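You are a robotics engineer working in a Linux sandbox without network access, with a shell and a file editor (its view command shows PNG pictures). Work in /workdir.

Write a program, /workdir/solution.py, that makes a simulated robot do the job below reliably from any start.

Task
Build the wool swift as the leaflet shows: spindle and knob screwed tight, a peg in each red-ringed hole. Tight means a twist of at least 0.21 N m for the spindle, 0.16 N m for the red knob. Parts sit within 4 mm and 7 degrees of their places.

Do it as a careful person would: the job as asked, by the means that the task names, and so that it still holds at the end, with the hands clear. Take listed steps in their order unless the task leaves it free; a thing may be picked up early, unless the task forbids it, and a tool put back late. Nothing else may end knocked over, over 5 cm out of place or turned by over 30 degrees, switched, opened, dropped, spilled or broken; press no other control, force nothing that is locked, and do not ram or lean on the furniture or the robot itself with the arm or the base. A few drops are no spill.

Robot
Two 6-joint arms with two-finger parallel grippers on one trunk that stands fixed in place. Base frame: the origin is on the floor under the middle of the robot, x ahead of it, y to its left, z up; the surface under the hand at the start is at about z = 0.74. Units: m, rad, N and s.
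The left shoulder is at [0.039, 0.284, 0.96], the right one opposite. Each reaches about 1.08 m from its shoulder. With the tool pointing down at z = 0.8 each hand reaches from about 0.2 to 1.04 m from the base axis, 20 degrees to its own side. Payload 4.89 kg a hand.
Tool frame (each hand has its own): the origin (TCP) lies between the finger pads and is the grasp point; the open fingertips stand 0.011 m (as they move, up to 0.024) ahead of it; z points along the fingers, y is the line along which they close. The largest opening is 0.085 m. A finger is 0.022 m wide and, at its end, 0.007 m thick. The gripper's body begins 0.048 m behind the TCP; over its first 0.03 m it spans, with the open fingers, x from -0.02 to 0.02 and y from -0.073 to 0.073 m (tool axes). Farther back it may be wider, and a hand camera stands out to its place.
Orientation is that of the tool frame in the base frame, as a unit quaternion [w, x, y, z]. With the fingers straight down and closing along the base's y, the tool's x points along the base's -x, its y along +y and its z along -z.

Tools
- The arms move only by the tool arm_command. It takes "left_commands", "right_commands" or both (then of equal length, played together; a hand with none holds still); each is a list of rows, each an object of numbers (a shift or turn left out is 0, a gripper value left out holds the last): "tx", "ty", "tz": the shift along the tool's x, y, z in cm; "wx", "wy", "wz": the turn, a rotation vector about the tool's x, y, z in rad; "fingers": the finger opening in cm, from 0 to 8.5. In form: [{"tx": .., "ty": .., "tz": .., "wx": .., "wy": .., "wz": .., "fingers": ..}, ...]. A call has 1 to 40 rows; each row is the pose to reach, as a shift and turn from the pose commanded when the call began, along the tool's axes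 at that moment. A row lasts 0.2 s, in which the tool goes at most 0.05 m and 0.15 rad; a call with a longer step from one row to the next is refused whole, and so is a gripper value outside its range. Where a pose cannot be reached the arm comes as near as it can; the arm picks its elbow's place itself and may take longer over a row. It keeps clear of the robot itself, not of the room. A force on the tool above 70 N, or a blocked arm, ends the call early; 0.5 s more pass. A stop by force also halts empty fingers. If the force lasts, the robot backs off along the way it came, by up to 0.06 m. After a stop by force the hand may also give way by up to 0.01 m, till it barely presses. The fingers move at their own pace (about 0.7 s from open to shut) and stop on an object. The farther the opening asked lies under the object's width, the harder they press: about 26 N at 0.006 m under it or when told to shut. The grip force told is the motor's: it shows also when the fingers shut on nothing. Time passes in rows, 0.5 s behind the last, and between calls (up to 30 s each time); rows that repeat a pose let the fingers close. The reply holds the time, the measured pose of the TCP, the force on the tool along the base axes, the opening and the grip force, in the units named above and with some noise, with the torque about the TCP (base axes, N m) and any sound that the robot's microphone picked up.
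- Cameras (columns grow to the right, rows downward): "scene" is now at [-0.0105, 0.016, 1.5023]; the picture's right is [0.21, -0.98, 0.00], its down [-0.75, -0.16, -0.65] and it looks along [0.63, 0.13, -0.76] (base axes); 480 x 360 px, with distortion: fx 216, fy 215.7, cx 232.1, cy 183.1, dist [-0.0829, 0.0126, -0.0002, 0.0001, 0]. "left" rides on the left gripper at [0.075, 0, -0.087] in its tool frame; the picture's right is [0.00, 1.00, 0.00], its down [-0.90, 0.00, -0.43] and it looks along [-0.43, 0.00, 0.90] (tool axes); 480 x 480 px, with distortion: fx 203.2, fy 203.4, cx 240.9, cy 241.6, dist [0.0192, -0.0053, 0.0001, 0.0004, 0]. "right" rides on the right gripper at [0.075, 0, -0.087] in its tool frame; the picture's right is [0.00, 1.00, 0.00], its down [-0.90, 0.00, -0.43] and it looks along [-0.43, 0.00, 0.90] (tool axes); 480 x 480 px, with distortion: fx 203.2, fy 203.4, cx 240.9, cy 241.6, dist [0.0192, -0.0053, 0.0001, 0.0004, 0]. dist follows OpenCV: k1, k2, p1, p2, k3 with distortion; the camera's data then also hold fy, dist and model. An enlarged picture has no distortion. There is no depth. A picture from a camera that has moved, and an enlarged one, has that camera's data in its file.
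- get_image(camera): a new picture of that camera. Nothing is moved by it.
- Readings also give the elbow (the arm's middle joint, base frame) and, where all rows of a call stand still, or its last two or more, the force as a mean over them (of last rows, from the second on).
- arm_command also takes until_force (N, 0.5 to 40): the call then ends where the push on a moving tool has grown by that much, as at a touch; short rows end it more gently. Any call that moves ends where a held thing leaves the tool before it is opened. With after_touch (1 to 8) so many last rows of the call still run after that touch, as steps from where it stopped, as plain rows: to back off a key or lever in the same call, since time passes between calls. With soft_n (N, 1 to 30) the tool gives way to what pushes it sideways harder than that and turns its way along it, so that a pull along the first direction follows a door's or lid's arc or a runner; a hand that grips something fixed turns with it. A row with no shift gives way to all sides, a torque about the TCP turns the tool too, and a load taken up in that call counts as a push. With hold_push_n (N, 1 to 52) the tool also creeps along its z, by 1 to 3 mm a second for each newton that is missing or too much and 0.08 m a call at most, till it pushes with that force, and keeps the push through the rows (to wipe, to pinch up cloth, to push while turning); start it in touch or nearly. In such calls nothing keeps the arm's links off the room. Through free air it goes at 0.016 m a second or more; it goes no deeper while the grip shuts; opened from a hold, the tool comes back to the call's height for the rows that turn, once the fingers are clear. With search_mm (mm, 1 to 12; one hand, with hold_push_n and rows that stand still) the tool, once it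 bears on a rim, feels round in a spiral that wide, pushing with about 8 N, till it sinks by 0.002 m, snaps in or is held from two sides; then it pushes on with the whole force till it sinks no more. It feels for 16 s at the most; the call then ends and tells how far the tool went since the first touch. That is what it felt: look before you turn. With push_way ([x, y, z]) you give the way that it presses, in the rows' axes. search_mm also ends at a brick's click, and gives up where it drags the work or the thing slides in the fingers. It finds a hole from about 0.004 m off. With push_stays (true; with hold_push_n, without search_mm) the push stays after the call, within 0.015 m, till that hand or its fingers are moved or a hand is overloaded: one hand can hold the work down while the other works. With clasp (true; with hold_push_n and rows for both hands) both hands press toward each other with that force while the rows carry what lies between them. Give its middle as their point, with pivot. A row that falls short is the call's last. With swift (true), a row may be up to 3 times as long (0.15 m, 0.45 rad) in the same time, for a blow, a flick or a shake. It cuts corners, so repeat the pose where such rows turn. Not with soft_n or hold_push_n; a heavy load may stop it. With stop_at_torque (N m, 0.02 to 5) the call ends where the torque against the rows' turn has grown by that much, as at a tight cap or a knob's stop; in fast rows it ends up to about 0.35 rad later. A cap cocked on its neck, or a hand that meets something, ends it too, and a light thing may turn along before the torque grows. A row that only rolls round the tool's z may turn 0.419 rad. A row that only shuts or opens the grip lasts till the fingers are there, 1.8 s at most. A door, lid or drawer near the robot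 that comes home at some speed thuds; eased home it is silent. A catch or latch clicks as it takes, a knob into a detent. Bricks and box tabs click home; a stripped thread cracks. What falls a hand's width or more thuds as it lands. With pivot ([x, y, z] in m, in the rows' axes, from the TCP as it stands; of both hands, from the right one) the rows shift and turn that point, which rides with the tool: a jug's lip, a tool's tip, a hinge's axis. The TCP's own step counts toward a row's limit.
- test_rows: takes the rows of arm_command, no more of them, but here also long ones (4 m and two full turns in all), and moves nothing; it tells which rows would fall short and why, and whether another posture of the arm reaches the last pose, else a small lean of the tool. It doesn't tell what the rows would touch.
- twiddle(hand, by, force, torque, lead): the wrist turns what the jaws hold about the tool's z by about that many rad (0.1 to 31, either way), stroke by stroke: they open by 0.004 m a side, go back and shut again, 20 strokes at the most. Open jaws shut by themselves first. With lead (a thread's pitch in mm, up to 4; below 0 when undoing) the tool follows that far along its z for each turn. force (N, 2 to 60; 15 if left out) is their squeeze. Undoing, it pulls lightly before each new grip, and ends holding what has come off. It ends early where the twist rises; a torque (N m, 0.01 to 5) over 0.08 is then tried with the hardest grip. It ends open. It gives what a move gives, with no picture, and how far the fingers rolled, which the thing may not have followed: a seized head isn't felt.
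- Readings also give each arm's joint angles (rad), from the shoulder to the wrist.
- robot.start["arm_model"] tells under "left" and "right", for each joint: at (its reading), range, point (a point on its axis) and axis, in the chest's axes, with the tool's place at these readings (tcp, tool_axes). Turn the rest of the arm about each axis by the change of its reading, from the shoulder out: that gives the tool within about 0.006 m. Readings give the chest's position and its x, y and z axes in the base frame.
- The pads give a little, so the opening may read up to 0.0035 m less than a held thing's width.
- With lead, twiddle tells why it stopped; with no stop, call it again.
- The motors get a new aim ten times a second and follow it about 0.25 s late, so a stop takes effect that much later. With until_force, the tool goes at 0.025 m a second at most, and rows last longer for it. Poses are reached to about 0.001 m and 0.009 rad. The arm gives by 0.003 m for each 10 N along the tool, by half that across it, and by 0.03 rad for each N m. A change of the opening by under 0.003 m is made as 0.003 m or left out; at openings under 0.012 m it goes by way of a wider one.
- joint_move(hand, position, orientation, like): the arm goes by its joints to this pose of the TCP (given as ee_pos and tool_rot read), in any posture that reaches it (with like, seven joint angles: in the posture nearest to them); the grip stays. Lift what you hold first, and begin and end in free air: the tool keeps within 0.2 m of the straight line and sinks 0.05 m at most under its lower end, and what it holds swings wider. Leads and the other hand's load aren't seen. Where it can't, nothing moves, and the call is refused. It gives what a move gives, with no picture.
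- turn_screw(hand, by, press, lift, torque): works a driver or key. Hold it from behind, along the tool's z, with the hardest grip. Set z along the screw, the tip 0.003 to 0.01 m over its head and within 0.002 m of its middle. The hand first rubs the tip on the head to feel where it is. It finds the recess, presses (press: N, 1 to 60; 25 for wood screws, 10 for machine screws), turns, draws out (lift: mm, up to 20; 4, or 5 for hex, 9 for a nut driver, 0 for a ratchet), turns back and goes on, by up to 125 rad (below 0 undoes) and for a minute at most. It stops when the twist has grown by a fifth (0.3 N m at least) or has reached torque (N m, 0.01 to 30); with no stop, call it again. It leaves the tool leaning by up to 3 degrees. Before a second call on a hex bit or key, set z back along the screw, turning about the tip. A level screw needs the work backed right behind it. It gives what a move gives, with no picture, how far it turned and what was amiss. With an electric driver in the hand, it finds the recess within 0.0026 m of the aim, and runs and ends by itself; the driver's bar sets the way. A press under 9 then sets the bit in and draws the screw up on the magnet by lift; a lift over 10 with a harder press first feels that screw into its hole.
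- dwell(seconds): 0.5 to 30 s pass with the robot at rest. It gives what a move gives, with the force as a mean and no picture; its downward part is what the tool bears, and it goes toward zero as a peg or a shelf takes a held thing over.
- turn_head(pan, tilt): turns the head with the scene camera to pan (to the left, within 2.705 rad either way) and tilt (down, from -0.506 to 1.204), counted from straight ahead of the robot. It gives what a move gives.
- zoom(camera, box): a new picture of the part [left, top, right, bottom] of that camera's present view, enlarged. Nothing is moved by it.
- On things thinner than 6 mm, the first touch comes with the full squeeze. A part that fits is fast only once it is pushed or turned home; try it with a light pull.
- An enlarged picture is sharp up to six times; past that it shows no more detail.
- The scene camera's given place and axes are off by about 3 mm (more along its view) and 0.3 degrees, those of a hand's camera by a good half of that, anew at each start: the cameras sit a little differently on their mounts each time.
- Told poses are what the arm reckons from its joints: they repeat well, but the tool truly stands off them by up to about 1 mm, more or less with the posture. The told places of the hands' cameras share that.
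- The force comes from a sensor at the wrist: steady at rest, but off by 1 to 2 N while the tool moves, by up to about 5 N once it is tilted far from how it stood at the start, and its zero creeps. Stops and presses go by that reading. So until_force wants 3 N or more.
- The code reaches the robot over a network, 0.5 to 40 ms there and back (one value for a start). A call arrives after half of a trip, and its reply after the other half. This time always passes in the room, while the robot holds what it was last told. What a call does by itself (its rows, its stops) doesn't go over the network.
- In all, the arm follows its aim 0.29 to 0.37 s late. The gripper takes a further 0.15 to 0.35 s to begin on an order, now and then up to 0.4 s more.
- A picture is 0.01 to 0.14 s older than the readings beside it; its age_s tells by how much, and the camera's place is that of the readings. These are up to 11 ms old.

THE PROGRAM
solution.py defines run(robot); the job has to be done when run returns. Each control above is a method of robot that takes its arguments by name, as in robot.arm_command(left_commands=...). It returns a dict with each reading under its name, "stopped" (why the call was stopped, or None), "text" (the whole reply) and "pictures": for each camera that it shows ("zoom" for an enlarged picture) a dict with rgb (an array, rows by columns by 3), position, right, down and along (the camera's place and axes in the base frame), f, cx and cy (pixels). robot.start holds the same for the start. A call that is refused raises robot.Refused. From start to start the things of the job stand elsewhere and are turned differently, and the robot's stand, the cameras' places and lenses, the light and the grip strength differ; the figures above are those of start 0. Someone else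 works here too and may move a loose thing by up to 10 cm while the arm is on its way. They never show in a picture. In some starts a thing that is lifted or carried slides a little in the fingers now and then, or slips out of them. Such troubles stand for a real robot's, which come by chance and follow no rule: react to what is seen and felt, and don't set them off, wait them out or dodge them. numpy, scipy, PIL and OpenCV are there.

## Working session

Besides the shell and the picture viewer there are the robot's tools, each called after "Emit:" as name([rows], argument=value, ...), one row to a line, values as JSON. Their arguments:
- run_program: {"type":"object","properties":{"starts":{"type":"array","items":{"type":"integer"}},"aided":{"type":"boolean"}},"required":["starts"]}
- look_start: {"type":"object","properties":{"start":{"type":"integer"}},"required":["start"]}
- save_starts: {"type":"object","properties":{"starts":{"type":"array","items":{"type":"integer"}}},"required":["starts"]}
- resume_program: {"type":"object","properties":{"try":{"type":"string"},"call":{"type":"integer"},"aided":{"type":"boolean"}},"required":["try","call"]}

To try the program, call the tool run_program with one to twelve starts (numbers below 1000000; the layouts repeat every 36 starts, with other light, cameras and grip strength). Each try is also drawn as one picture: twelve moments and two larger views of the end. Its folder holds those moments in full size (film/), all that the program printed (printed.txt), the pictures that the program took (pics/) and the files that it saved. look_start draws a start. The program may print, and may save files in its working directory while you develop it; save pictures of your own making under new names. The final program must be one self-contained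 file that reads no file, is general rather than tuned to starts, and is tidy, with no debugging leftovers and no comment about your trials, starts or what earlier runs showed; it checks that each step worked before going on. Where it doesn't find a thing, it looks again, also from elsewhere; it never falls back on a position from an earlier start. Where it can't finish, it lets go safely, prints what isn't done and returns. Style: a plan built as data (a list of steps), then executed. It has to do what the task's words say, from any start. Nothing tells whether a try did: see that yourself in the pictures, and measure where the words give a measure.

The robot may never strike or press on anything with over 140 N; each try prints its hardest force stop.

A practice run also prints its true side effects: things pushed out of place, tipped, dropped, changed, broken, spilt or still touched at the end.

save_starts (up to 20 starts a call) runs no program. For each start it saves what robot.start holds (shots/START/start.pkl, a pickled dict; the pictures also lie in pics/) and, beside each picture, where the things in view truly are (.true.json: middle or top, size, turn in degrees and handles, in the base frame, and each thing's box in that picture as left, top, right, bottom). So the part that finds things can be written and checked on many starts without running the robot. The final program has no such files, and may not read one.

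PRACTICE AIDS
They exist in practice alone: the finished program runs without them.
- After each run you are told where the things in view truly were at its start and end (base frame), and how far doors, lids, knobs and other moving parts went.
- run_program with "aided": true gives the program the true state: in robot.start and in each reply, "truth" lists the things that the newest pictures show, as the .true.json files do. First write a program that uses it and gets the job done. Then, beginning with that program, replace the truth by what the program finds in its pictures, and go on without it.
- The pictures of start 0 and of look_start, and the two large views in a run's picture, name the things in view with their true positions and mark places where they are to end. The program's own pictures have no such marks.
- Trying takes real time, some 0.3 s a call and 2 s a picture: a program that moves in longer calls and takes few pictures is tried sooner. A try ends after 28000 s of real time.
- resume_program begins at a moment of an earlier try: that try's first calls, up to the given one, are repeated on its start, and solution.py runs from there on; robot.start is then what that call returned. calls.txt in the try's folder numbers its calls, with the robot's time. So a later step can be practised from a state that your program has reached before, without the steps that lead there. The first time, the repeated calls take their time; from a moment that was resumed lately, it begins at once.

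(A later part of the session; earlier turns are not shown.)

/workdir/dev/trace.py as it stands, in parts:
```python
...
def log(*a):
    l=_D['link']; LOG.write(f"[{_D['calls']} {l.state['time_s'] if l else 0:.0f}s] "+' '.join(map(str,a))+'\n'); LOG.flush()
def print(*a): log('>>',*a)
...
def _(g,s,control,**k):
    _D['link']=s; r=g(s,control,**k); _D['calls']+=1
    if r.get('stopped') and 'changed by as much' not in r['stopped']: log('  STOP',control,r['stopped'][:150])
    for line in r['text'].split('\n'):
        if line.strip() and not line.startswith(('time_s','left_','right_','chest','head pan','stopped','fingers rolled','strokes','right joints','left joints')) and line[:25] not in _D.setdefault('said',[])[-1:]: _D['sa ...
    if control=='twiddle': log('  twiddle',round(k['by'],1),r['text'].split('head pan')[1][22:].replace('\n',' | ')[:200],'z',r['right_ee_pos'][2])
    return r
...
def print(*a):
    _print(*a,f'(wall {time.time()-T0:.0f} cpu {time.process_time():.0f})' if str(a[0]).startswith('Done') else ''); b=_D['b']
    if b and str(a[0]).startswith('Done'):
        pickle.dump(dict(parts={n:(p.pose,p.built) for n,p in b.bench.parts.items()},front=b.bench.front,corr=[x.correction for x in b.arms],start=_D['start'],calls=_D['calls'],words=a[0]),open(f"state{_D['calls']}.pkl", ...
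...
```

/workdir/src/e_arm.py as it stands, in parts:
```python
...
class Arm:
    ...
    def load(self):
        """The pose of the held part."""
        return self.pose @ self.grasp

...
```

```bash
cd /workdir && grep -n "" runs/030_start2/log.txt | sed -n '/screw the spindle/,$p' | cut -c1-170 | head -70
```

```text
188:[237 753s] >> Done: screw the spindle tight. (wall 815 cpu 69)
189:[237 753s]   plan spacer r w38/54 lean0 yaw15 [ 0.699 -0.275  0.775] 
190:[240 766s]   TEXT 5.13 times; it has an f, cx and cy of its own
191:[240 766s]   track ov058 spacer OK 1.00/83 (-0.2 0.0 -0.1) (0.0) err(0.0 -0.8 0.0) 
192:[241 770s]   feel r 4 free (0.3 -0.1 0.1) F [-0.4, 0.9, 0.4]
193:[242 770s]   TEXT 4.62 times; it has an f, cx and cy of its own
194:[242 770s]   track ov059 spacer OK 0.97/83 (-0.0 0.1 0.3) (0.0) err(0.0 -0.6 0.0) 
195:[243 772s]   shut r (38.0) 31.9
196:[246 778s]   TEXT 2.78 times; it has an f, cx and cy of its own
197:[246 778s]   grasp ov060 spacer 0.92/72 (0.2 -0.4 -0.1) (0.0 0.1 0.0) err(-0.6 -0.8 -0.2)
198:[246 778s]   track ov060 lower foot OK 0.60/232 (-0.8 0.3 -0.7) (0.2) err(-0.1 -1.4 0.0) yaw0.8 
199:[249 783s]   settle 3 (-0.6 -0.5 -0.1) (-0.0 0.2 0.2)
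200:[250 791s]   feel r 4 hit (0.4 0.4 3.0) F [-0.6, 0.6, 1.1]
201:[253 795s]   TEXT 4.47 times; it has an f, cx and cy of its own
202:[253 795s]   track ov061 lower foot NO 0.45/229 (0.2 0.0 -0.0) (-0.3) err(-0.1 -1.4 0.0) yaw0.8 colour 0.65
203:[253 795s]   track ov061 lower foot NO 0.48/229 (0.2 0.0 -0.2) (-0.2) err(-0.1 -1.4 0.0) yaw0.8 colour 0.65
204:[253 795s]   track ov061 lower foot NO 0.45/229 (0.2 0.1 -0.1) (-0.3) err(-0.1 -1.4 0.0) yaw0.8 colour 0.65
205:[253 795s] >> Trouble: the lower foot is not where it was. 
206:[258 810s]   TEXT 1.98 times; it has an f, cx and cy of its own
207:[259 810s]   TEXT 1.99 times; it has an f, cx and cy of its own
208:[261 814s]   TEXT 1.98 times; it has an f, cx and cy of its own
209:[262 814s]   TEXT 1.99 times; it has an f, cx and cy of its own
210:[264 819s]   TEXT 2.29 times; it has an f, cx and cy of its own
211:[264 819s]   track ov066 lower foot OK 0.81/283 (-1.6 -1.0 -0.2) (-0.5) err(-1.7 -2.5 0.0) yaw0.3 
212:[266 821s]   TEXT 4.78 times; it has an f, cx and cy of its own
213:[266 821s]   track ov067 lower foot OK 0.60/260 (1.1 0.4 -0.7) (0.0) err(-0.6 -2.1 0.0) yaw0.3 
214:[266 821s]   track ov067 spacer NO 0.97/95 (-0.1 0.1 -0.1) (0.0) err(-0.5 -2.1 -0.0) colour 0.00
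215:[266 821s] >> Looking for the spacer. 
216:[268 824s]   TEXT 1.98 times; it has an f, cx and cy of its own
217:[269 824s]   TEXT 1.99 times; it has an f, cx and cy of its own
218:[271 828s]   TEXT 1.98 times; it has an f, cx and cy of its own
219:[272 828s]   TEXT 1.99 times; it has an f, cx and cy of its own
220:[272 828s]   plan spacer l w38/54 lean0 yaw-15 [0.609 0.374 0.751] 
221:[274 839s]   TEXT 5.15 times; it has an f, cx and cy of its own
222:[274 839s]   track ov072 spacer NO 0.25/67 (1.5 4.6 -0.3) (0.0) err(95.2 259.4 -40.0) colour 1.00
223:[274 839s]   plan spacer l w38/54 lean0 yaw-15 [0.511 0.391 0.751] 
224:[276 842s]   track ov073 spacer NO 0.41/73 (-0.5 5.3 -0.2) (0.0) err(-2.8 276.3 -40.0) colour 0.83
225:[278 846s]   TEXT 1.98 times; it has an f, cx and cy of its own
226:[279 846s]   TEXT 1.99 times; it has an f, cx and cy of its own
227:[281 849s]   TEXT 1.98 times; it has an f, cx and cy of its own
228:[282 849s]   TEXT 1.99 times; it has an f, cx and cy of its own
229:[285 857s]   TEXT 1.98 times; it has an f, cx and cy of its own
230:[286 857s]   TEXT 1.99 times; it has an f, cx and cy of its own
231:[288 861s]   TEXT 1.98 times; it has an f, cx and cy of its own
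232:[289 861s]   TEXT 1.99 times; it has an f, cx and cy of its own
233:[289 861s]   plan spacer l w38/54 lean0 yaw-15 [0.867 0.336 0.751] 
234:[292 879s]   TEXT 5.15 times; it has an f, cx and cy of its own
235:[292 879s]   track ov082 spacer NO 0.36/67 (0.7 0.0 -0.4) (0.0) err(352.8 221.4 -40.0) colour 1.00
236:[292 879s]   plan spacer l w38/54 lean0 yaw-15 [0.69  0.368 0.751] 
237:[294 883s]   TEXT 5.14 times; it has an f, cx and cy of its own
238:[294 883s]   track ov083 spacer NO 0.30/77 (-0.9 -3.9 0.1) (0.0) err(176.2 253.1 -40.0) colour 0.86
239:[297 893s]   TEXT 1.98 times; it has an f, cx and cy of its own
240:[298 893s]   TEXT 1.99 times; it has an f, cx and cy of its own
241:[300 897s]   TEXT 1.98 times; it has an f, cx and cy of its own
242:[301 897s]   TEXT 1.99 times; it has an f, cx and cy of its own
243:[303 901s]   TEXT 1.98 times; it has an f, cx and cy of its own
244:[304 901s]   TEXT 1.99 times; it has an f, cx and cy of its own
245:[307 911s]   TEXT 1.98 times; it has an f, cx and cy of its own
246:[308 911s]   TEXT 1.99 times; it has an f, cx and cy of its own
247:[310 916s]   TEXT 1.98 times; it has an f, cx and cy of its own
248:[311 916s]   TEXT 1.99 times; it has an f, cx and cy of its own
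249:[311 916s]   plan spacer l w38/54 lean0 yaw-15 [0.69  0.361 0.751] 
250:[313 931s]   TEXT 5.14 times; it has an f, cx and cy of its own
251:[313 931s]   track ov094 spacer NO 0.34/79 (-0.7 2.9 -0.1) (0.0) err(175.5 246.4 -40.0) colour 0.84
252:[313 931s]   plan spacer l w38/54 lean0 yaw-15 [0.512 0.392 0.751] 
253:[315 935s]   TEXT 5.15 times; it has an f, cx and cy of its own
254:[315 935s]   track ov095 spacer NO 0.39/67 (0.4 3.6 -0.3) (0.0) err(-2.4 276.9 -40.0) colour 0.52
255:[315 935s] >> Trouble: the spacer was not found. 
256:[320 944s]   TEXT 1.98 times; it has an f, cx and cy of its own
257:[321 944s]   TEXT 1.99 times; it has an f, cx and cy of its own
```

```bash
cd /workdir && grep -n ">>\|MOVED\|STOP\|TEXT\|tighten" runs/030_start3/log.txt | cut -c1-220 | head -60
```

```text
1:[3 8s]   TEXT 1.98 times; it has an f, cx and cy of its own
2:[4 8s]   TEXT 1.99 times; it has an f, cx and cy of its own
3:[6 11s]   TEXT 1.98 times; it has an f, cx and cy of its own
4:[7 11s]   TEXT 1.99 times; it has an f, cx and cy of its own
5:[10 20s]   TEXT 1.98 times; it has an f, cx and cy of its own
6:[11 20s]   TEXT 1.99 times; it has an f, cx and cy of its own
7:[13 23s]   TEXT 1.98 times; it has an f, cx and cy of its own
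8:[14 23s]   TEXT 1.99 times; it has an f, cx and cy of its own
9:[14 23s] >> Done: find the parts. (wall 46 cpu 23)
11:[17 56s]   TEXT 1.46 times; it has an f, cx and cy of its own
15:[20 61s]   TEXT 1.05 times; it has an f, cx and cy of its own
18:[24 69s]   TEXT 1.51 times; it has an f, cx and cy of its own
21:[28 76s]   TEXT 1.53 times; it has an f, cx and cy of its own
23:[28 76s] >> Done: lay the lower foot, notch up. (wall 85 cpu 24)
24:[30 80s]   TEXT 1.97 times; it has an f, cx and cy of its own
25:[36 93s]   TEXT 1.96 times; it has an f, cx and cy of its own
27:[40 109s]   TEXT 2.02 times; it has an f, cx and cy of its own
29:[47 122s]   TEXT 1.97 times; it has an f, cx and cy of its own
31:[47 122s] >> Done: check the cameras. (wall 116 cpu 26)
33:[50 137s]   TEXT 1.48 times; it has an f, cx and cy of its own
37:[53 142s]   TEXT 1.05 times; it has an f, cx and cy of its own
40:[57 151s]   TEXT 1.56 times; it has an f, cx and cy of its own
45:[64 162s]   TEXT 2.70 times; it has an f, cx and cy of its own
48:[64 162s] >> Done: lay the upper foot across it. (wall 152 cpu 29)
50:[66 168s]   TEXT 1.57 times; it has an f, cx and cy of its own
54:[69 174s]   TEXT 1.54 times; it has an f, cx and cy of its own
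57:[74 185s]   TEXT 2.91 times; it has an f, cx and cy of its own
60:[76 188s]   TEXT 3.01 times; it has an f, cx and cy of its own
65:[82 197s]   TEXT 4.48 times; it has an f, cx and cy of its own
70:[82 197s] >> Done: stand the spindle in the feet. (wall 187 cpu 32)
71:[85 208s]   TEXT 2.60 times; it has an f, cx and cy of its own
73:[85 208s] >> Trouble: the feet are not where they were. 
74:[90 222s]   TEXT 1.98 times; it has an f, cx and cy of its own
75:[91 222s]   TEXT 1.99 times; it has an f, cx and cy of its own
76:[93 226s]   TEXT 1.98 times; it has an f, cx and cy of its own
77:[94 226s]   TEXT 1.99 times; it has an f, cx and cy of its own
78:[96 231s]   TEXT 2.35 times; it has an f, cx and cy of its own
80:[98 237s]   TEXT 2.59 times; it has an f, cx and cy of its own
85:[105 254s]   TEXT 4.51 times; it has an f, cx and cy of its own
93:[117 446s]   TEXT 3.69 times; it has an f, cx and cy of its own
98:[127 459s]   tighten True zero 0.12 19 22 31 34 48 52 | lower foot:-136/0.753 dark arm:-177/0.749 spindle:115/0.798 red knob:-88/0.776 -> lower foot:-136/0.753 dark arm:-177/0.749 spindle:100/0.798 red knob:-88/0.776
99:[131 466s] >> Done: screw the spindle tight. (wall 485 cpu 36)
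101:[134 480s]   TEXT 5.07 times; it has an f, cx and cy of its own
104:[136 483s]   TEXT 4.59 times; it has an f, cx and cy of its own
107:[140 491s]   TEXT 2.77 times; it has an f, cx and cy of its own
114:[149 514s]   TEXT 4.42 times; it has an f, cx and cy of its own
117:[149 514s] >> Done: slide on the wooden spacer. (wall 529 cpu 38)
119:[151 519s]   TEXT 5.45 times; it has an f, cx and cy of its own
122:[153 522s]   TEXT 5.07 times; it has an f, cx and cy of its own
125:[157 530s]   TEXT 2.97 times; it has an f, cx and cy of its own
134:[168 556s]   TEXT 4.40 times; it has an f, cx and cy of its own
137:[168 556s] >> Done: slide on the bearing ring. (wall 577 cpu 40)
139:[171 568s]   TEXT 1.55 times; it has an f, cx and cy of its own
143:[174 573s]   TEXT 1.20 times; it has an f, cx and cy of its own
146:[177 579s]   STOP arm_command stopped in row 7 (left hand): the held thing left the tool; the commanded pose is now the measured one
147:[177 579s]   TEXT heard: thud
148:[177 579s] >> Trouble: the left arm was stopped on its way: stopped in row 7 (left hand): the held thing left the tool; the commanded pose is now the measured one. 
149:[183 590s]   TEXT 1.98 times; it has an f, cx and cy of its own
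150:[184 590s]   TEXT 1.99 times; it has an f, cx and cy of its own
151:[186 595s]   TEXT 1.98 times; it has an f, cx and cy of its own
```

```bash
cd /workdir && sed -i "s/if line.strip() and not line.startswith/if line.strip() and 'of its own' not in line and not line.startswith/" dev/trace.py && cat > dev/lg.sh <<'E'
#!/bin/bash
# lg.sh RUNGLOB [pattern]
for f in /workdir/runs/$1/log.txt; do echo "== $f"; grep -v "of its own" $f | grep -E "${2:-Trouble|Looking|MOVED|STOP|TEXT|tighten|CRASH|Not done| NO }" | cut -c1-${3:-200}; done
E
chmod +x dev/lg.sh; dev/lg.sh 030_start0; dev/lg.sh 030_start3; dev/lg.sh 030_start2 "Done|Trouble|Looking|tighten|twiddle|MOVED|STOP" | head -30
```

```text
== /workdir/runs/030_start0/log.txt
[68 170s]   track ov026 spindle NO 0.42/102 (10.2 -0.5 -0.2) (2.4) err(-8.1 -0.9 -0.5) tilt100 colour 1.00
[68 170s] >> Looking for the spindle. 
[147 465s]   tighten True zero 0.03 21 21 10 16 31 35 39 37 22 23 24 14 19 30 49 36 32 28 24 16 20 22 44 32 34 35 22 15 24 | lower foot:45/0.753 dark arm:44/0.749 spindle:-163/0.798 red knob:-95/0.776
[278 929s]   STOP twiddle it turns too hard, or the strokes slip, at about 0.31 N m
[309 960s]   tighten True zero 0.00 25 26 22 14 12 6 7 7 16 33 28 34 27 26 25 23 21 16 14 6 7 10 24 41 43 | lower foot:45/0.753 dark arm:-92/0.82 spindle:-173/0.798 red knob:-111/0.852 -> lower foot:4
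[316 976s]   track ov065 dark arm NO 0.28/154 (4.8 -0.0 -0.2) (-2.8) err(-0.0 -0.6 -0.0) yaw5.7 colour 0.83
== /workdir/runs/030_start3/log.txt
[82 197s]   track ov030 upper foot NO 0.37/66 (-0.4 -0.4 0.0) (-0.3) err(1.7 0.2 0.0) yaw-0.1 colour 0.93
[82 197s]   track ov030 upper foot NO 0.37/66 (-0.4 -0.4 0.0) (-0.3) err(1.7 0.2 0.0) yaw-0.1 colour 0.93
[85 208s]   track ov031 lower foot NO 0.38/174 (0.2 -0.3 -1.1) (0.2) err(1.3 -0.2 0.0) yaw-0.4 colour 0.47
[85 208s] >> Trouble: the feet are not where they were. 
[127 459s]   tighten True zero 0.12 19 22 31 34 48 52 | lower foot:-136/0.753 dark arm:-177/0.749 spindle:115/0.798 red knob:-88/0.776 -> lower foot:-136/0.753 dark arm:-177/0.749 spindle:100/0.798 re
[177 579s]   STOP arm_command stopped in row 7 (left hand): the held thing left the tool; the commanded pose is now the measured one
[177 579s]   TEXT heard: thud
[177 579s] >> Trouble: the left arm was stopped on its way: stopped in row 7 (left hand): the held thing left the tool; the commanded pose is now the measured one. 
[189 599s] >> Looking for the dark arm. 
[260 754s]   track ov072 knob NO 0.46/107 (-1.3 -0.4 0.0) (-11.2) err(1.1 0.2 0.5) colour 1.00
[260 754s] >> Looking for the knob. 
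[284 810s]   track ov081 lower foot NO 0.46/142 (1.4 -1.3 -0.8) (-0.1) err(0.6 0.2 0.0) yaw0.9 colour 0.67
[284 810s] >> Trouble: the feet are not where they were. 
[297 839s]   track ov087 lower foot NO 0.39/142 (0.8 -0.4 -0.7) (-0.0) err(1.5 -0.6 0.0) yaw0.8 colour 0.65
[297 839s] >> Trouble: the feet are not where they were. 
[325 1083s]   STOP twiddle it turns too hard, or the strokes slip, at about 0.70 N m
[328 1087s]   track ov095 pale arm NO 0.35/85 (0.6 0.5 0.0) (-3.5) err(0.5 -0.3 -0.0) yaw3.4 colour 1.00
[342 1104s]   tighten True zero -0.00 40 33 24 14 13 10 3 28 51 62 | lower foot:-136/0.753 dark arm:86/0.82 spindle:94/0.798 red knob:-74/0.852 -> lower foot:-136/0.753 dark arm:85/0.82 spindle:93/0.7
== /workdir/runs/030_start2/log.txt
[14 22s] >> Done: find the parts. (wall 51 cpu 23)
[28 75s] >> Done: lay the lower foot, notch up. (wall 90 cpu 25)
[47 120s] >> Done: check the cameras. (wall 121 cpu 27)
[64 156s] >> Done: lay the upper foot across it. (wall 151 cpu 29)
[112 292s] >> Trouble: the spindle does not go in. 
[165 404s] >> Trouble: the spindle does not go in. 
[199 481s] >> Done: stand the spindle in the feet. (wall 470 cpu 67)
[213 583s]   twiddle 30.0 fingers rolled: 17.017 | strokes: 8 z 0.8195
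[214 643s]   twiddle 23.8 fingers rolled: 11.345 | strokes: 9 z 0.8171
[215 712s]   twiddle 12.5 fingers rolled: 10.978 | strokes: 8 z 0.815
[216 720s]   twiddle 1.5 fingers rolled: 1.501 | strokes: 2 z 0.8146
[233 746s]   tighten True zero 0.05 19 50 37 35 26 27 17 39 49 | lower foot:-136/0.753 dark arm:170/0.749 spindle:122/0.798 red knob:-96/0.776 -> lower foot:-136/0.753 dark arm:170/0.749 spindle:115/0
[237 753s] >> Done: screw the spindle tight. (wall 815 cpu 69)
[253 795s] >> Trouble: the lower foot is not where it was. 
[266 821s] >> Looking for the spacer. 
[315 935s] >> Trouble: the spacer was not found. 
[328 955s] >> Looking for the spacer. 
[334 962s] >> Trouble: no grip reaches the spacer. 
[345 1010s] >> Trouble: no grip reaches the spacer. 
```

View /workdir/runs/030_start0/film.png

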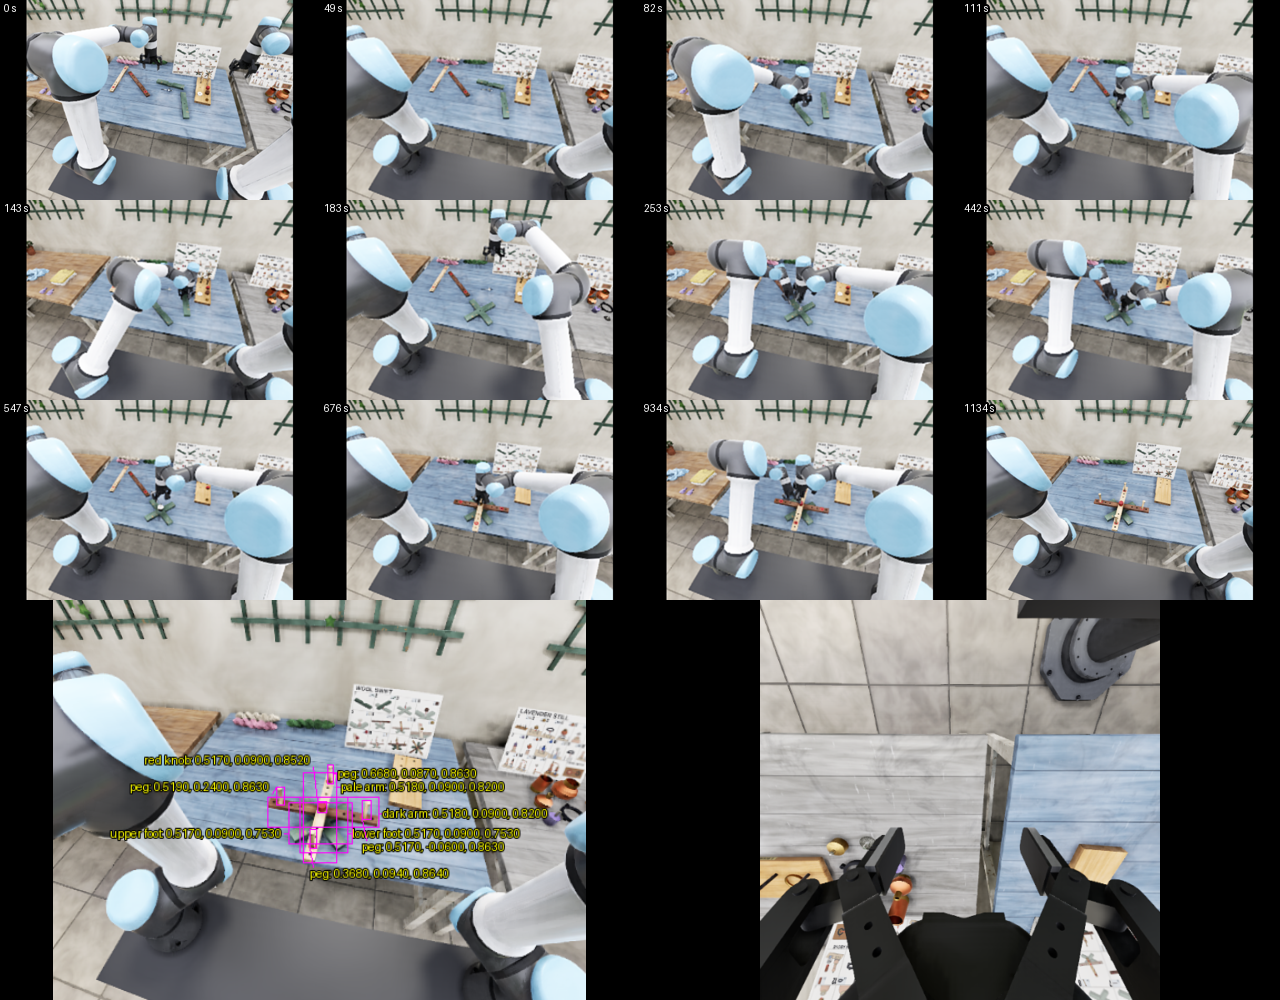

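```bash
cd /workdir && dev/lg.sh "030_start*" "tighten|twiddle" 400; cat dev/mont.py; python3 dev/mont.py /tmp/m.jpg 3 0.6 runs/030_start2/ov061.jpg runs/030_start2/ov067.jpg runs/030_start2/ov060.jpg runs/030_start3/ov031.jpg runs/030_start3/ov081.jpg runs/030_start3/ov072.jpg
```

```text
== /workdir/runs/030_start0/log.txt
[106 323s]   twiddle 30.0  | fingers rolled: 19.024 | strokes: 7 z 0.8186
[107 392s]   twiddle 21.8  | fingers rolled: 15.708 | strokes: 8 z 0.8144
[108 420s]   twiddle 6.1  | fingers rolled: 6.109 | strokes: 3 z 0.8138
[147 465s]   tighten True zero 0.03 21 21 10 16 31 35 39 37 22 23 24 14 19 30 49 36 32 28 24 16 20 22 44 32 34 35 22 15 24 | lower foot:45/0.753 dark arm:44/0.749 spindle:-163/0.798 red knob:-95/0.776 -> lower foot:45/0.753 dark arm:44/0.749 spindle:-172/0.798 red knob:-95/0.776
[276 821s]   twiddle 30.0  | fingers rolled: 19.024 | strokes: 7 z 0.8707
[277 885s]   twiddle 22.8  | fingers rolled: 15.708 | strokes: 6 z 0.8667
[278 929s]   STOP twiddle it turns too hard, or the strokes slip, at about 0.31 N m
[278 929s]   twiddle 7.1  | fingers rolled: 4.032 | strokes: 5 | stopped: it turns too hard, or the strokes slip, at about 0.31 N m z 0.8658
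[309 960s]   tighten True zero 0.00 25 26 22 14 12 6 7 7 16 33 28 34 27 26 25 23 21 16 14 6 7 10 24 41 43 | lower foot:45/0.753 dark arm:-92/0.82 spindle:-173/0.798 red knob:-111/0.852 -> lower foot:45/0.753 dark arm:-98/0.82 spindle:-179/0.798 red knob:-118/0.852
== /workdir/runs/030_start2/log.txt
[213 583s]   twiddle 30.0 fingers rolled: 17.017 | strokes: 8 z 0.8195
[214 643s]   twiddle 23.8 fingers rolled: 11.345 | strokes: 9 z 0.8171
[215 712s]   twiddle 12.5 fingers rolled: 10.978 | strokes: 8 z 0.815
[216 720s]   twiddle 1.5 fingers rolled: 1.501 | strokes: 2 z 0.8146
[233 746s]   tighten True zero 0.05 19 50 37 35 26 27 17 39 49 | lower foot:-136/0.753 dark arm:170/0.749 spindle:122/0.798 red knob:-96/0.776 -> lower foot:-136/0.753 dark arm:170/0.749 spindle:115/0.798 red knob:-96/0.776
== /workdir/runs/030_start3/log.txt
[110 324s]   twiddle 30.0 fingers rolled: 19.024 | strokes: 7 z 0.8205
[111 386s]   twiddle 21.8 fingers rolled: 15.708 | strokes: 6 z 0.8177
[112 433s]   twiddle 6.1 fingers rolled: 6.109 | strokes: 6 z 0.8173
[127 459s]   tighten True zero 0.12 19 22 31 34 48 52 | lower foot:-136/0.753 dark arm:-177/0.749 spindle:115/0.798 red knob:-88/0.776 -> lower foot:-136/0.753 dark arm:-177/0.749 spindle:100/0.798 red knob:-88/0.776
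[323 963s]   twiddle 30.0 fingers rolled: 19.024 | strokes: 7 z 0.8693
[324 1029s]   twiddle 22.8 fingers rolled: 15.708 | strokes: 6 z 0.8662
[325 1083s]   STOP twiddle it turns too hard, or the strokes slip, at about 0.70 N m
[325 1083s]   twiddle 7.1 fingers rolled: 3.578 | strokes: 6 | stopped: it turns too hard, or the strokes slip, at about 0.70 N m z 0.8654
[342 1104s]   tighten True zero -0.00 40 33 24 14 13 10 3 28 51 62 | lower foot:-136/0.753 dark arm:86/0.82 spindle:94/0.798 red knob:-74/0.852 -> lower foot:-136/0.753 dark arm:85/0.82 spindle:93/0.798 red knob:-75/0.852
import sys
from PIL import Image, ImageDraw
def mont(files,out,cols=3,scale=1.0,label=True):
    ims=[Image.open(f).convert('RGB') for f in files]
    w=int(max(i.width for i in ims)*scale);h=int(max(i.height for i in ims)*scale)
    rows=(len(ims)+cols-1)//cols
    M=Image.new('RGB',(w*cols,h*rows))
    for k,(i,f) in enumerate(zip(ims,files)):
        i=i.resize((int(i.width*scale),int(i.height*scale)),Image.LANCZOS)
        if label:
            d=ImageDraw.Draw(i); t='/'.join(f.split('/')[-3:]); d.rectangle([0,0,6*len(t),11],fill=(0,0,0)); d.text((1,0),t,fill=(255,255,0))
        M.paste(i,((k%cols)*w,(k//cols)*h))
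    M.save(out)
if __name__=='__main__':
    mont(sys.argv[4:],sys.argv[1],int(sys.argv[2]),float(sys.argv[3]))
```

View /tmp/m.jpg

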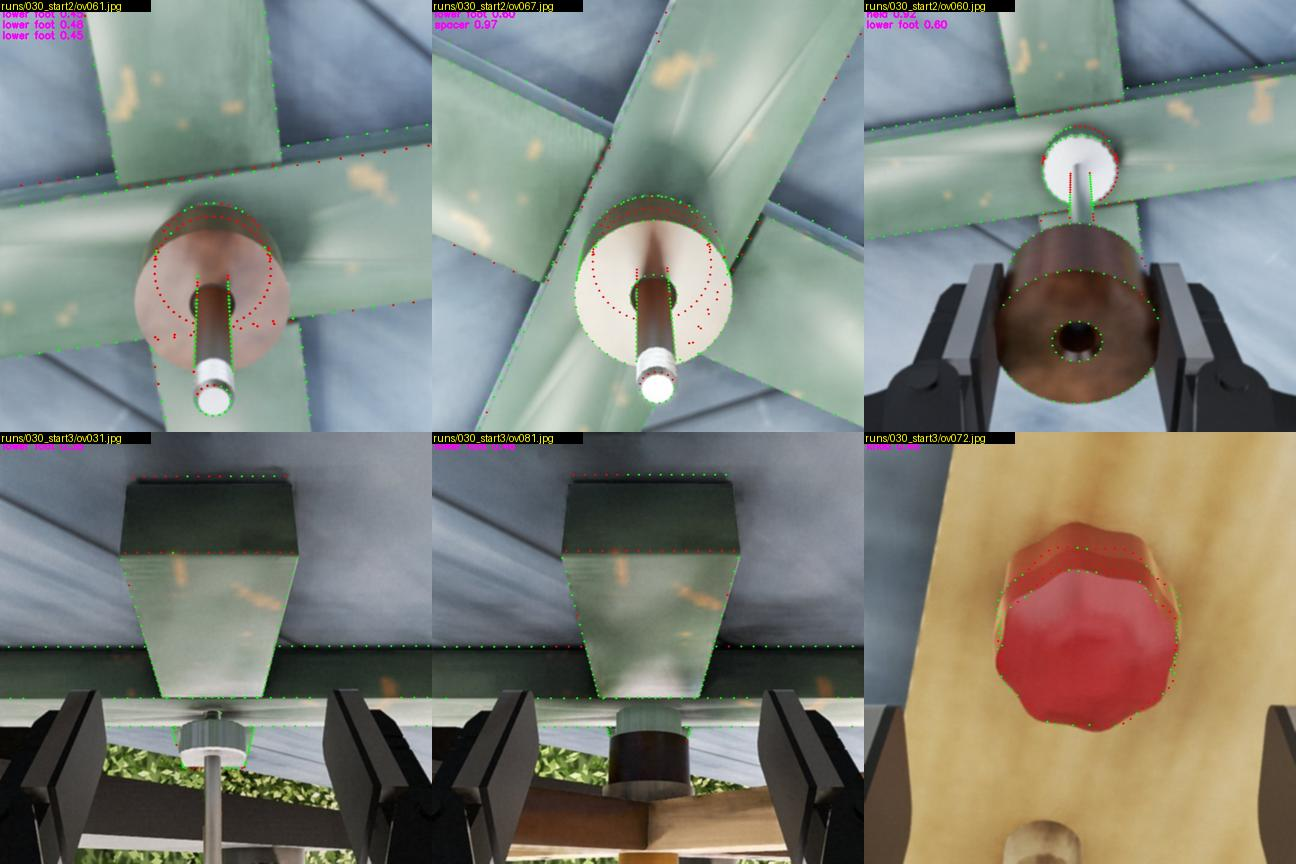

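```bash
cd /workdir && grep -v "of its own" runs/030_start2/log.txt | sed -n '/Done: lay the upper/,/Done: stand the spindle/p' | cut -c1-150 | awk 'NR<32 || NR>85'; sed -n '/Done: lay the upper/,/Done: stand the spindle/p' runs/030_start0/log.txt | grep -v "of its own"| cut -c1-150
```

```text
[64 156s] >> Done: lay the upper foot across it. (wall 151 cpu 29)
[64 156s]   plan spindle r w32/48 lean0 yaw-23 [ 0.822 -0.082  0.757] VIA [0.66 0.  ]
[67 181s]   track ov026 spindle OK 0.71/130 (1.5 0.8 -0.2) (-0.5) err(0.2 -0.9 -0.5) tilt100 
[67 181s]   plan spindle r w32/48 lean0 yaw-24 [ 0.824 -0.081  0.757] VIA [0.66 0.  ]
[69 197s]   feel r 4 free (-0.0 -0.4 -0.8) F [0.5, 0.5, 0.0]
[70 197s]   track ov027 spindle OK 0.75/120 (0.1 -0.2 -0.3) (0.4) err(0.3 -1.0 -0.5) tilt100 
[71 199s]   shut r (31.7) 31.7
[74 204s]   grasp ov028 spindle 0.72/97 0.87/99 (1.0 -0.4 0.7) (-0.0 -3.4 -0.2) err(-0.1 -0.6 1.0) tilt100
[75 208s]   feel r 4 hit (0.2 -0.1 7.3) F [-0.1, 0.4, 0.0]
[77 211s]   plan spindle l w8/24 lean46 yaw30 [ 0.66  -0.     0.757] 
[80 226s]   track ov029 spindle OK 0.87/126 (-5.3 7.7 -0.4) (-5.6) err(-0.6 -1.1 0.7) tilt99 
[80 226s]   plan spindle l w8/24 lean46 yaw25 [0.655 0.008 0.757] 
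[82 231s]   feel l 4 free (-0.1 -0.8 0.1) F [-1.7, -1.5, 2.3]
[83 231s]   track ov030 spindle OK 0.95/137 (0.3 0.3 -0.2) (0.1) err(-0.3 -0.8 0.7) tilt99 
[84 233s]   shut l (7.9) 31.9
[87 241s]   grasp ov031 spindle 0.93/116 (-0.9 -2.1 0.6) (-0.1 -1.8 0.2) err(-0.6 -1.7 -0.6)
[87 241s]   track ov031 upper foot OK 0.98/208 (-0.5 -0.3 -0.3) (0.2) err(-0.9 -1.7 0.0) yaw0.2 
[89 244s]   feel l 4 hit (0.1 -0.1 15.9) F [-0.5, 2.6, -0.8]
[90 248s]   wiggle (1.2) (-0.7 -0.1 0.2) F [-1.3, 2.0, 2.2]
[91 250s]   feel l 4 hit (-0.8 -0.2 16.1) F [-0.8, 1.9, -0.6]
[92 254s]   wiggle (2.2) (1.1 -0.5 -0.2) F [0.7, 2.1, 2.3]
[93 255s]   feel l 4 hit (0.8 -0.5 15.9) F [-0.1, 1.8, -0.4]
[95 257s]   grasp ov032 spindle 0.87/116 (0.3 0.1 -0.2) (-0.0 0.7 0.1) err(-0.5 -2.0 -0.1) tilt4
[95 257s]   track ov032 upper foot OK 0.93/211 (-0.1 0.0 -0.4) (-0.1) err(-1.0 -1.6 0.0) yaw0.1 
[97 260s]   feel l 4 hit (-0.4 0.2 16.0) F [-0.7, 2.7, -0.6]
[98 264s]   wiggle (1.2) (-0.3 -0.0 -0.1) F [-0.5, 1.9, 2.7]
[99 266s]   feel l 4 hit (-0.4 -0.0 15.8) F [-0.5, 2.0, -0.5]
[100 270s]   wiggle (2.2) (0.9 -0.0 -0.1) F [0.7, 2.0, 1.9]
[101 271s]   feel l 4 hit (1.0 -0.0 15.7) F [-0.6, 1.9, -0.4]
[103 273s]   grasp ov033 spindle 0.93/115 (0.0 0.2 -0.7) (0.0 2.0 -0.0) err(-0.7 -2.0 -0.1) tilt5
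[103 273s]   track ov033 upper foot OK 0.97/208 (-0.0 0.2 -0.2) (0.0) err(-1.0 -1.4 0.0) yaw0.1 
[194 470s]   feel l 4 hit (-0.3 0.2 15.6) F [0.4, 1.8, 0.4]
[195 475s]   wiggle (2.2) (0.4 -0.2 -1.3) F [1.1, 1.2, -1.9]
[196 477s]   feel l 4 hit (0.7 -0.4 2.4) F [-0.1, 2.7, -1.5]
[199 481s]   track ov054 upper foot OK 0.77/146 (-1.0 1.5 -0.7) (-0.2) err(-0.9 -1.0 0.0) yaw-0.1 
[199 481s]   track ov054 spindle OK 0.72/93 (-0.9 0.2 -0.6) (0.0) err(-1.7 -0.9 0.5) 
[199 481s] >> Done: stand the spindle in the feet. (wall 470 cpu 67)
[66 162s] >> Done: lay the upper foot across it. (wall 157 cpu 29)
[66 162s]   plan spindle l w8/24 lean53 yaw82 [0.753 0.054 0.757] 
[68 170s]   track ov026 spindle NO 0.42/102 (10.2 -0.5 -0.2) (2.4) err(-8.1 -0.9 -0.5) tilt100 colour 1.00
[68 170s] >> Looking for the spindle. 
[75 187s]   plan spindle l w8/24 lean53 yaw89 [0.765 0.053 0.757] 
[78 204s]   track ov031 spindle OK 0.70/115 (-0.4 0.0 -0.2) (-0.6) err(0.8 -1.0 -0.5) tilt100 
[78 204s]   plan spindle l w8/24 lean53 yaw88 [0.765 0.053 0.757] 
[80 210s]   feel l 4 free (-0.0 0.1 0.3) F [1.6, 1.6, -0.8]
[81 210s]   track ov032 spindle OK 0.78/134 (-0.1 -0.4 -0.2) (0.2) err(0.6 -1.5 -0.5) tilt100 
[82 211s]   shut l (7.9) 25.5
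[85 220s]   grasp ov033 spindle 0.97/92 (-1.4 -0.9 0.7) (0.0 -1.6 -0.0) err(-0.8 -1.0 -0.4) tilt1
[85 220s]   track ov033 upper foot OK 0.82/215 (-1.1 0.0 -0.4) (0.0) err(-0.3 -1.4 0.0) yaw0.1 
[88 224s]   settle 3 (-0.2 0.1 -0.2) (0.0 0.1 0.1)
[89 227s]   feel l 4 hit (-0.0 0.1 2.0) F [0.9, 1.5, -0.5]
[92 231s]   track ov034 upper foot OK 0.73/145 (0.5 0.1 -0.7) (-0.0) err(0.1 -1.3 0.0) yaw0.1 
[92 231s]   track ov034 spindle OK 0.68/91 (-0.8 0.4 -0.5) (0.0) err(-0.7 -0.8 0.5) 
[92 231s] >> Done: stand the spindle in the feet. (wall 215 cpu 38)
```

```bash
cd /workdir && grep -v "of its own" runs/030_start2/log.txt | sed -n '/Done: lay the upper/,/Done: stand the spindle/p' | cut -c1-130 | awk 'NR>=32 && NR<=85' | grep -v wiggle | grep -v "hit.*15\.[0-9])" ; python3 dev/mont.py /tmp/m.jpg 3 0.6 runs/030_start2/ov03{1,2,3}.jpg runs/030_start0/ov033.jpg runs/030_start2/ov05{2,3}.jpg
```

```text
[106 277s]   settle 3 (-0.0 0.3 -0.1) (0.0 0.3 -0.1)
[107 279s]   feel l 4 hit (0.2 0.4 16.1) F [-1.0, 2.1, -1.3]
[112 292s] >> Trouble: the spindle does not go in. 
[117 304s]   grasp ov034 spindle 0.79/96 (1.3 2.8 0.4) (-0.0 -0.4 -0.0) err(-1.1 0.5 1.2) tilt98
[118 307s]   feel l 4 hit (0.2 0.3 9.4) F [-1.4, 1.3, 2.2]
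[128 326s]   track ov039 lower foot OK 0.85/295 (0.1 -0.4 -0.3) (-0.1) err(-0.9 -1.8 0.0) yaw0.0 
[128 326s]   plan spindle l w8/24 lean53 yaw90 [0.52  0.25  0.757] 
[130 334s]   track ov040 spindle OK 0.95/114 (-0.0 -1.5 -0.1) (-0.1) err(-0.6 -1.5 0.7) tilt99 
[130 334s]   plan spindle l w8/24 lean53 yaw90 [0.52  0.249 0.757] 
[132 338s]   feel l 4 free (0.1 0.1 0.3) F [-2.1, 1.7, 2.0]
[133 338s]   track ov041 spindle OK 0.89/134 (-0.4 -0.1 -0.3) (0.0) err(-1.0 -1.6 0.7) tilt99 
[134 340s]   shut l (7.9) 31.7
[137 348s]   grasp ov042 spindle 0.95/110 (-0.9 -2.4 0.7) (0.1 -2.0 -0.1) err(-0.8 -1.6 -0.9)
[137 348s]   track ov042 upper foot OK 0.94/210 (-0.1 0.4 -0.4) (0.1) err(-1.0 -1.4 0.0) yaw0.2 
[140 353s]   settle 3 (-0.5 -0.2 0.1) (0.1 0.0 0.3)
[147 368s]   grasp ov043 spindle 0.95/112 (0.1 0.7 -0.4) (-0.1 1.3 0.1) err(-0.1 -1.7 -1.0) tilt4
[147 368s]   track ov043 upper foot OK 0.88/213 (-0.0 -0.1 -0.3) (0.0) err(-1.1 -1.4 0.0) yaw0.2 
[149 371s]   settle 2 (-0.0 -0.3 -0.1) (0.0 0.0 0.2)
[156 385s]   grasp ov044 spindle 0.92/112 (0.6 -0.4 -0.6) (0.1 1.7 -0.1) err(-0.3 -2.4 -1.0) tilt5
[156 385s]   track ov044 upper foot OK 0.88/213 (-0.1 0.1 -0.3) (0.0) err(-1.2 -1.3 0.0) yaw0.2 
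[159 390s]   settle 3 (0.1 -0.3 -0.3) (0.2 0.2 0.0)
[165 404s] >> Trouble: the spindle does not go in. 
[170 416s]   grasp ov045 spindle 0.26/92 0.87/99 (0.8 3.4 -1.6) (-0.0 5.7 0.0) err(-1.2 -1.4 -1.5) tilt104
[171 420s]   feel l 4 hit (-0.2 -0.4 6.8) F [-1.0, 1.7, 1.7]
[181 439s]   track ov050 lower foot OK 0.90/295 (0.2 -0.8 -0.4) (-0.1) err(-1.0 -2.1 0.0) yaw0.0 
[181 439s]   plan spindle l w8/24 lean53 yaw90 [0.52  0.25  0.757] 
[183 446s]   track ov051 spindle OK 0.97/110 (0.2 0.1 -0.0) (-0.2) err(-0.8 -1.7 0.5) tilt99 
[183 446s]   plan spindle l w8/24 lean53 yaw90 [0.52  0.25  0.757] 
[185 451s]   feel l 4 free (-0.4 -0.2 0.1) F [-1.5, 1.7, 2.6]
[186 451s]   track ov052 spindle OK 0.94/134 (-0.1 -0.2 -0.3) (0.1) err(-0.8 -1.9 0.5) tilt99 
[187 453s]   shut l (7.9) 31.5
[190 462s]   grasp ov053 spindle 0.92/110 (-0.8 -2.0 0.7) (0.0 -2.1 -0.0) err(-0.9 -1.7 -1.0)
[190 462s]   track ov053 upper foot OK 0.93/210 (0.2 0.6 -0.3) (0.1) err(-0.8 -1.5 0.0) yaw0.1 
```

View /tmp/m.jpg

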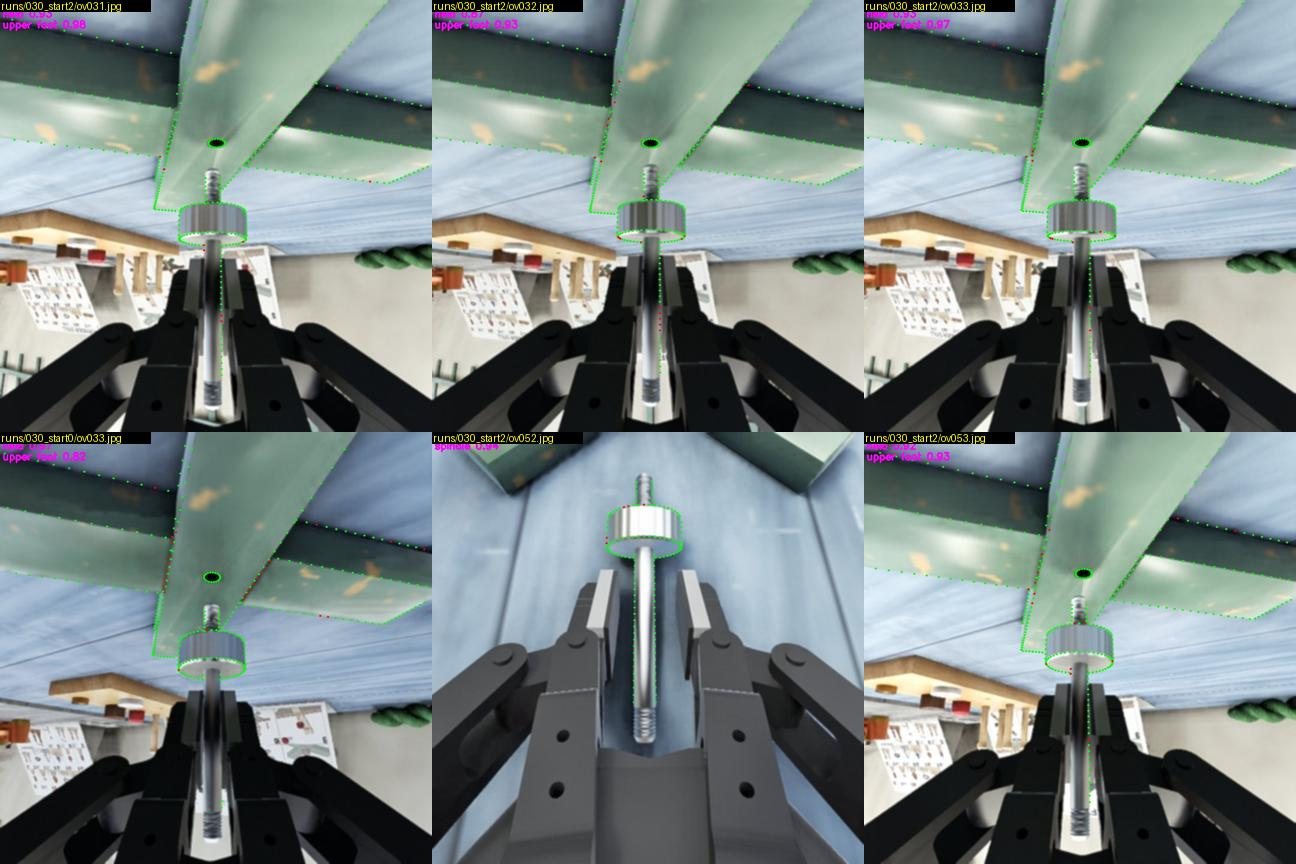

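```bash
cd /workdir && cat dev/off.py && cat > dev/n1.py <<'E'
exec(open('/workdir/dev/off.py').read())
for run,n in (('030_start2',31),('030_start2',32),('030_start2',33),('030_start0',33)):
    d=pickle.load(open(f'runs/{run}/p{n:03d}.pkl','rb'))
    for t in d['truth']:
        if t['name'] in('spindle','upper foot'): print(t)
    print(d['tool'].round(4), d['opening'])
E
python3 dev/n1.py
```

```text
import glob,pickle,json,sys,time
import numpy as np
np.set_printoptions(precision=4,suppress=True,linewidth=200)
def source():
    return ''.join(open(f).read() for f in sorted(glob.glob('/workdir/src/*.py')))
G={'__name__':'__main__'}
exec(compile(source(),'solution','exec'),G)
globals().update({k:v for k,v in G.items() if not k.startswith('__')})
def truth(s):
    T={}
    for f in glob.glob(f'/workdir/shots/{s}/pics/*.true.json'):
        for t in json.load(open(f))['things']: T[(t['name'],tuple(t['centre']))]=t
    return list(T.values())
def survey(s):
    out=pickle.load(open(f'/workdir/runs/007_start{s}/survey.pkl','rb'))
    return [Picture(d,np.eye(4),[x.moved(p) for x in hand_solids(w)]) for side,d,p,w in out]
STARTS=[1,2,3,4,5,6,8,10,12,14,16,17]
def u8(a): return (np.clip(a,0,1)*255).astype(np.uint8)
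def save(p,im): cv2.imwrite(p,np.ascontiguousarray(im[:,:,::-1]))
def vstack(ims):
    w=max(i.shape[1] for i in ims); return np.vstack([np.pad(i,((0,4),(0,w-i.shape[1]),(0,0))) for i in ims])
def hstack(ims):
    h=max(i.shape[0] for i in ims); return np.hstack([np.pad(i,((0,h-i.shape[0]),(0,4),(0,0))) for i in ims])
def grid(ims,c): return vstack([hstack(ims[i:i+c]) for i in range(0,len(ims),c)])
from PIL import Image
def data_of(run,n):
    f=glob.glob(f'/workdir/runs/{run}*/pics/{n:03d}_zoom.json')[0]
    d=json.load(open(f)); d['rgb']=np.array(Image.open(f[:-5]+'.png').convert('RGB')); return d
def draw(picture,bodies,others=(),k=1.5,base=None):
    im=np.ascontiguousarray(cv2.resize(u8(picture.rgb),None,fx=k,fy=k,interpolation=cv2.INTER_CUBIC)) if base is None else base
    v=EdgeProfiles(picture,bodies,others,MM); off,tr=v.nearest(0.3*MM)
    for px,t in zip(v.pixels,tr): cv2.circle(im,tuple(np.rint(((px+0.5)*k-0.5)*8).astype(int).tolist()),10,(0,255,0) if t>0.25 else (255,0,0),-1,cv2.LINE_AA,3)
    return im
def mm(v): return '('+' '.join(f'{x*1000:.1f}' for x in np.atleast_1d(v))+')'
def dg(v): return '('+' '.join(f'{x/DEG:.2f}' for x in np.atleast_1d(v))+')'
def shot(run,n):
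    d=pickle.load(open(glob.glob(f'/workdir/runs/{run}*/p{n:03d}.pkl')[0],'rb')); t=d['told']
    P=Picture(dict(position=t[:3,3],right=t[:3,0],down=t[:3,1],along=t[:3,2],f=d['focal'],cx=d['centre'][0],cy=d['centre'][1],rgb=cv2.imdecode(d['rgb'],1)),inverse(t)@d['pose'],[s.moved(d['tool']) for s in hand_solids(d['opening'])])
    P.d=d; P.bench=Bench()
    for k,(p,b) in d['parts'].items(): P.bench[k].pose,P.bench[k].built=p,b
    return P
{'name': 'upper foot', 'centre': [0.516, 0.112, 0.753], 'size': [0.26, 0.045, 0.026], 'yaw': 135.0, 'tilt': 0, 'foot_top_z': [0.74, 0.766]}
{'name': 'spindle', 'centre': [0.515, 0.11, 0.834], 'size': [0.032, 0.032, 0.106], 'yaw': 120.0, 'tilt': 0, 'foot_top_z': [0.781, 0.887]}
[[-0.5172  0.4979  0.6961  0.5013]
 [ 0.2964  0.8672 -0.4001  0.1183]
 [-0.8029 -0.0006 -0.5962  0.8461]
 [ 0.      0.      0.      1.    ]] 0.0079
{'name': 'upper foot', 'centre': [0.516, 0.112, 0.753], 'size': [0.26, 0.045, 0.026], 'yaw': 135.0, 'tilt': 0, 'foot_top_z': [0.74, 0.766]}
{'name': 'spindle', 'centre': [0.516, 0.112, 0.833], 'size': [0.032, 0.032, 0.106], 'yaw': 119.0, 'tilt': 4, 'foot_top_z': [0.779, 0.888]}
[[-0.5427  0.4972  0.677   0.5028]
 [ 0.3115  0.8676 -0.3875  0.1197]
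 [-0.78    0.0006 -0.6257  0.8462]
 [ 0.      0.      0.      1.    ]] 0.0079
{'name': 'upper foot', 'centre': [0.516, 0.112, 0.753], 'size': [0.26, 0.045, 0.026], 'yaw': 135.0, 'tilt': 0, 'foot_top_z': [0.74, 0.766]}
{'name': 'spindle', 'centre': [0.516, 0.112, 0.833], 'size': [0.032, 0.032, 0.106], 'yaw': 119.0, 'tilt': 5, 'foot_top_z': [0.779, 0.888]}
[[-0.5362  0.5033  0.6776  0.5022]
 [ 0.3097  0.8641 -0.3967  0.1198]
 [-0.7852 -0.0028 -0.6192  0.8457]
 [ 0.      0.      0.      1.    ]] 0.0079
{'name': 'upper foot', 'centre': [0.514, 0.092, 0.753], 'size': [0.26, 0.045, 0.026], 'yaw': 135.0, 'tilt': 0, 'foot_top_z': [0.74, 0.766]}
{'name': 'spindle', 'centre': [0.516, 0.091, 0.834], 'size': [0.032, 0.032, 0.106], 'yaw': -171.0, 'tilt': 1, 'foot_top_z': [0.781, 0.887]}
[[-0.5945  0.5005  0.6293  0.502 ]
 [ 0.3398  0.8657 -0.3676  0.0988]
 [-0.7287 -0.0047 -0.6848  0.8495]
 [ 0.      0.      0.      1.    ]] 0.0079
```

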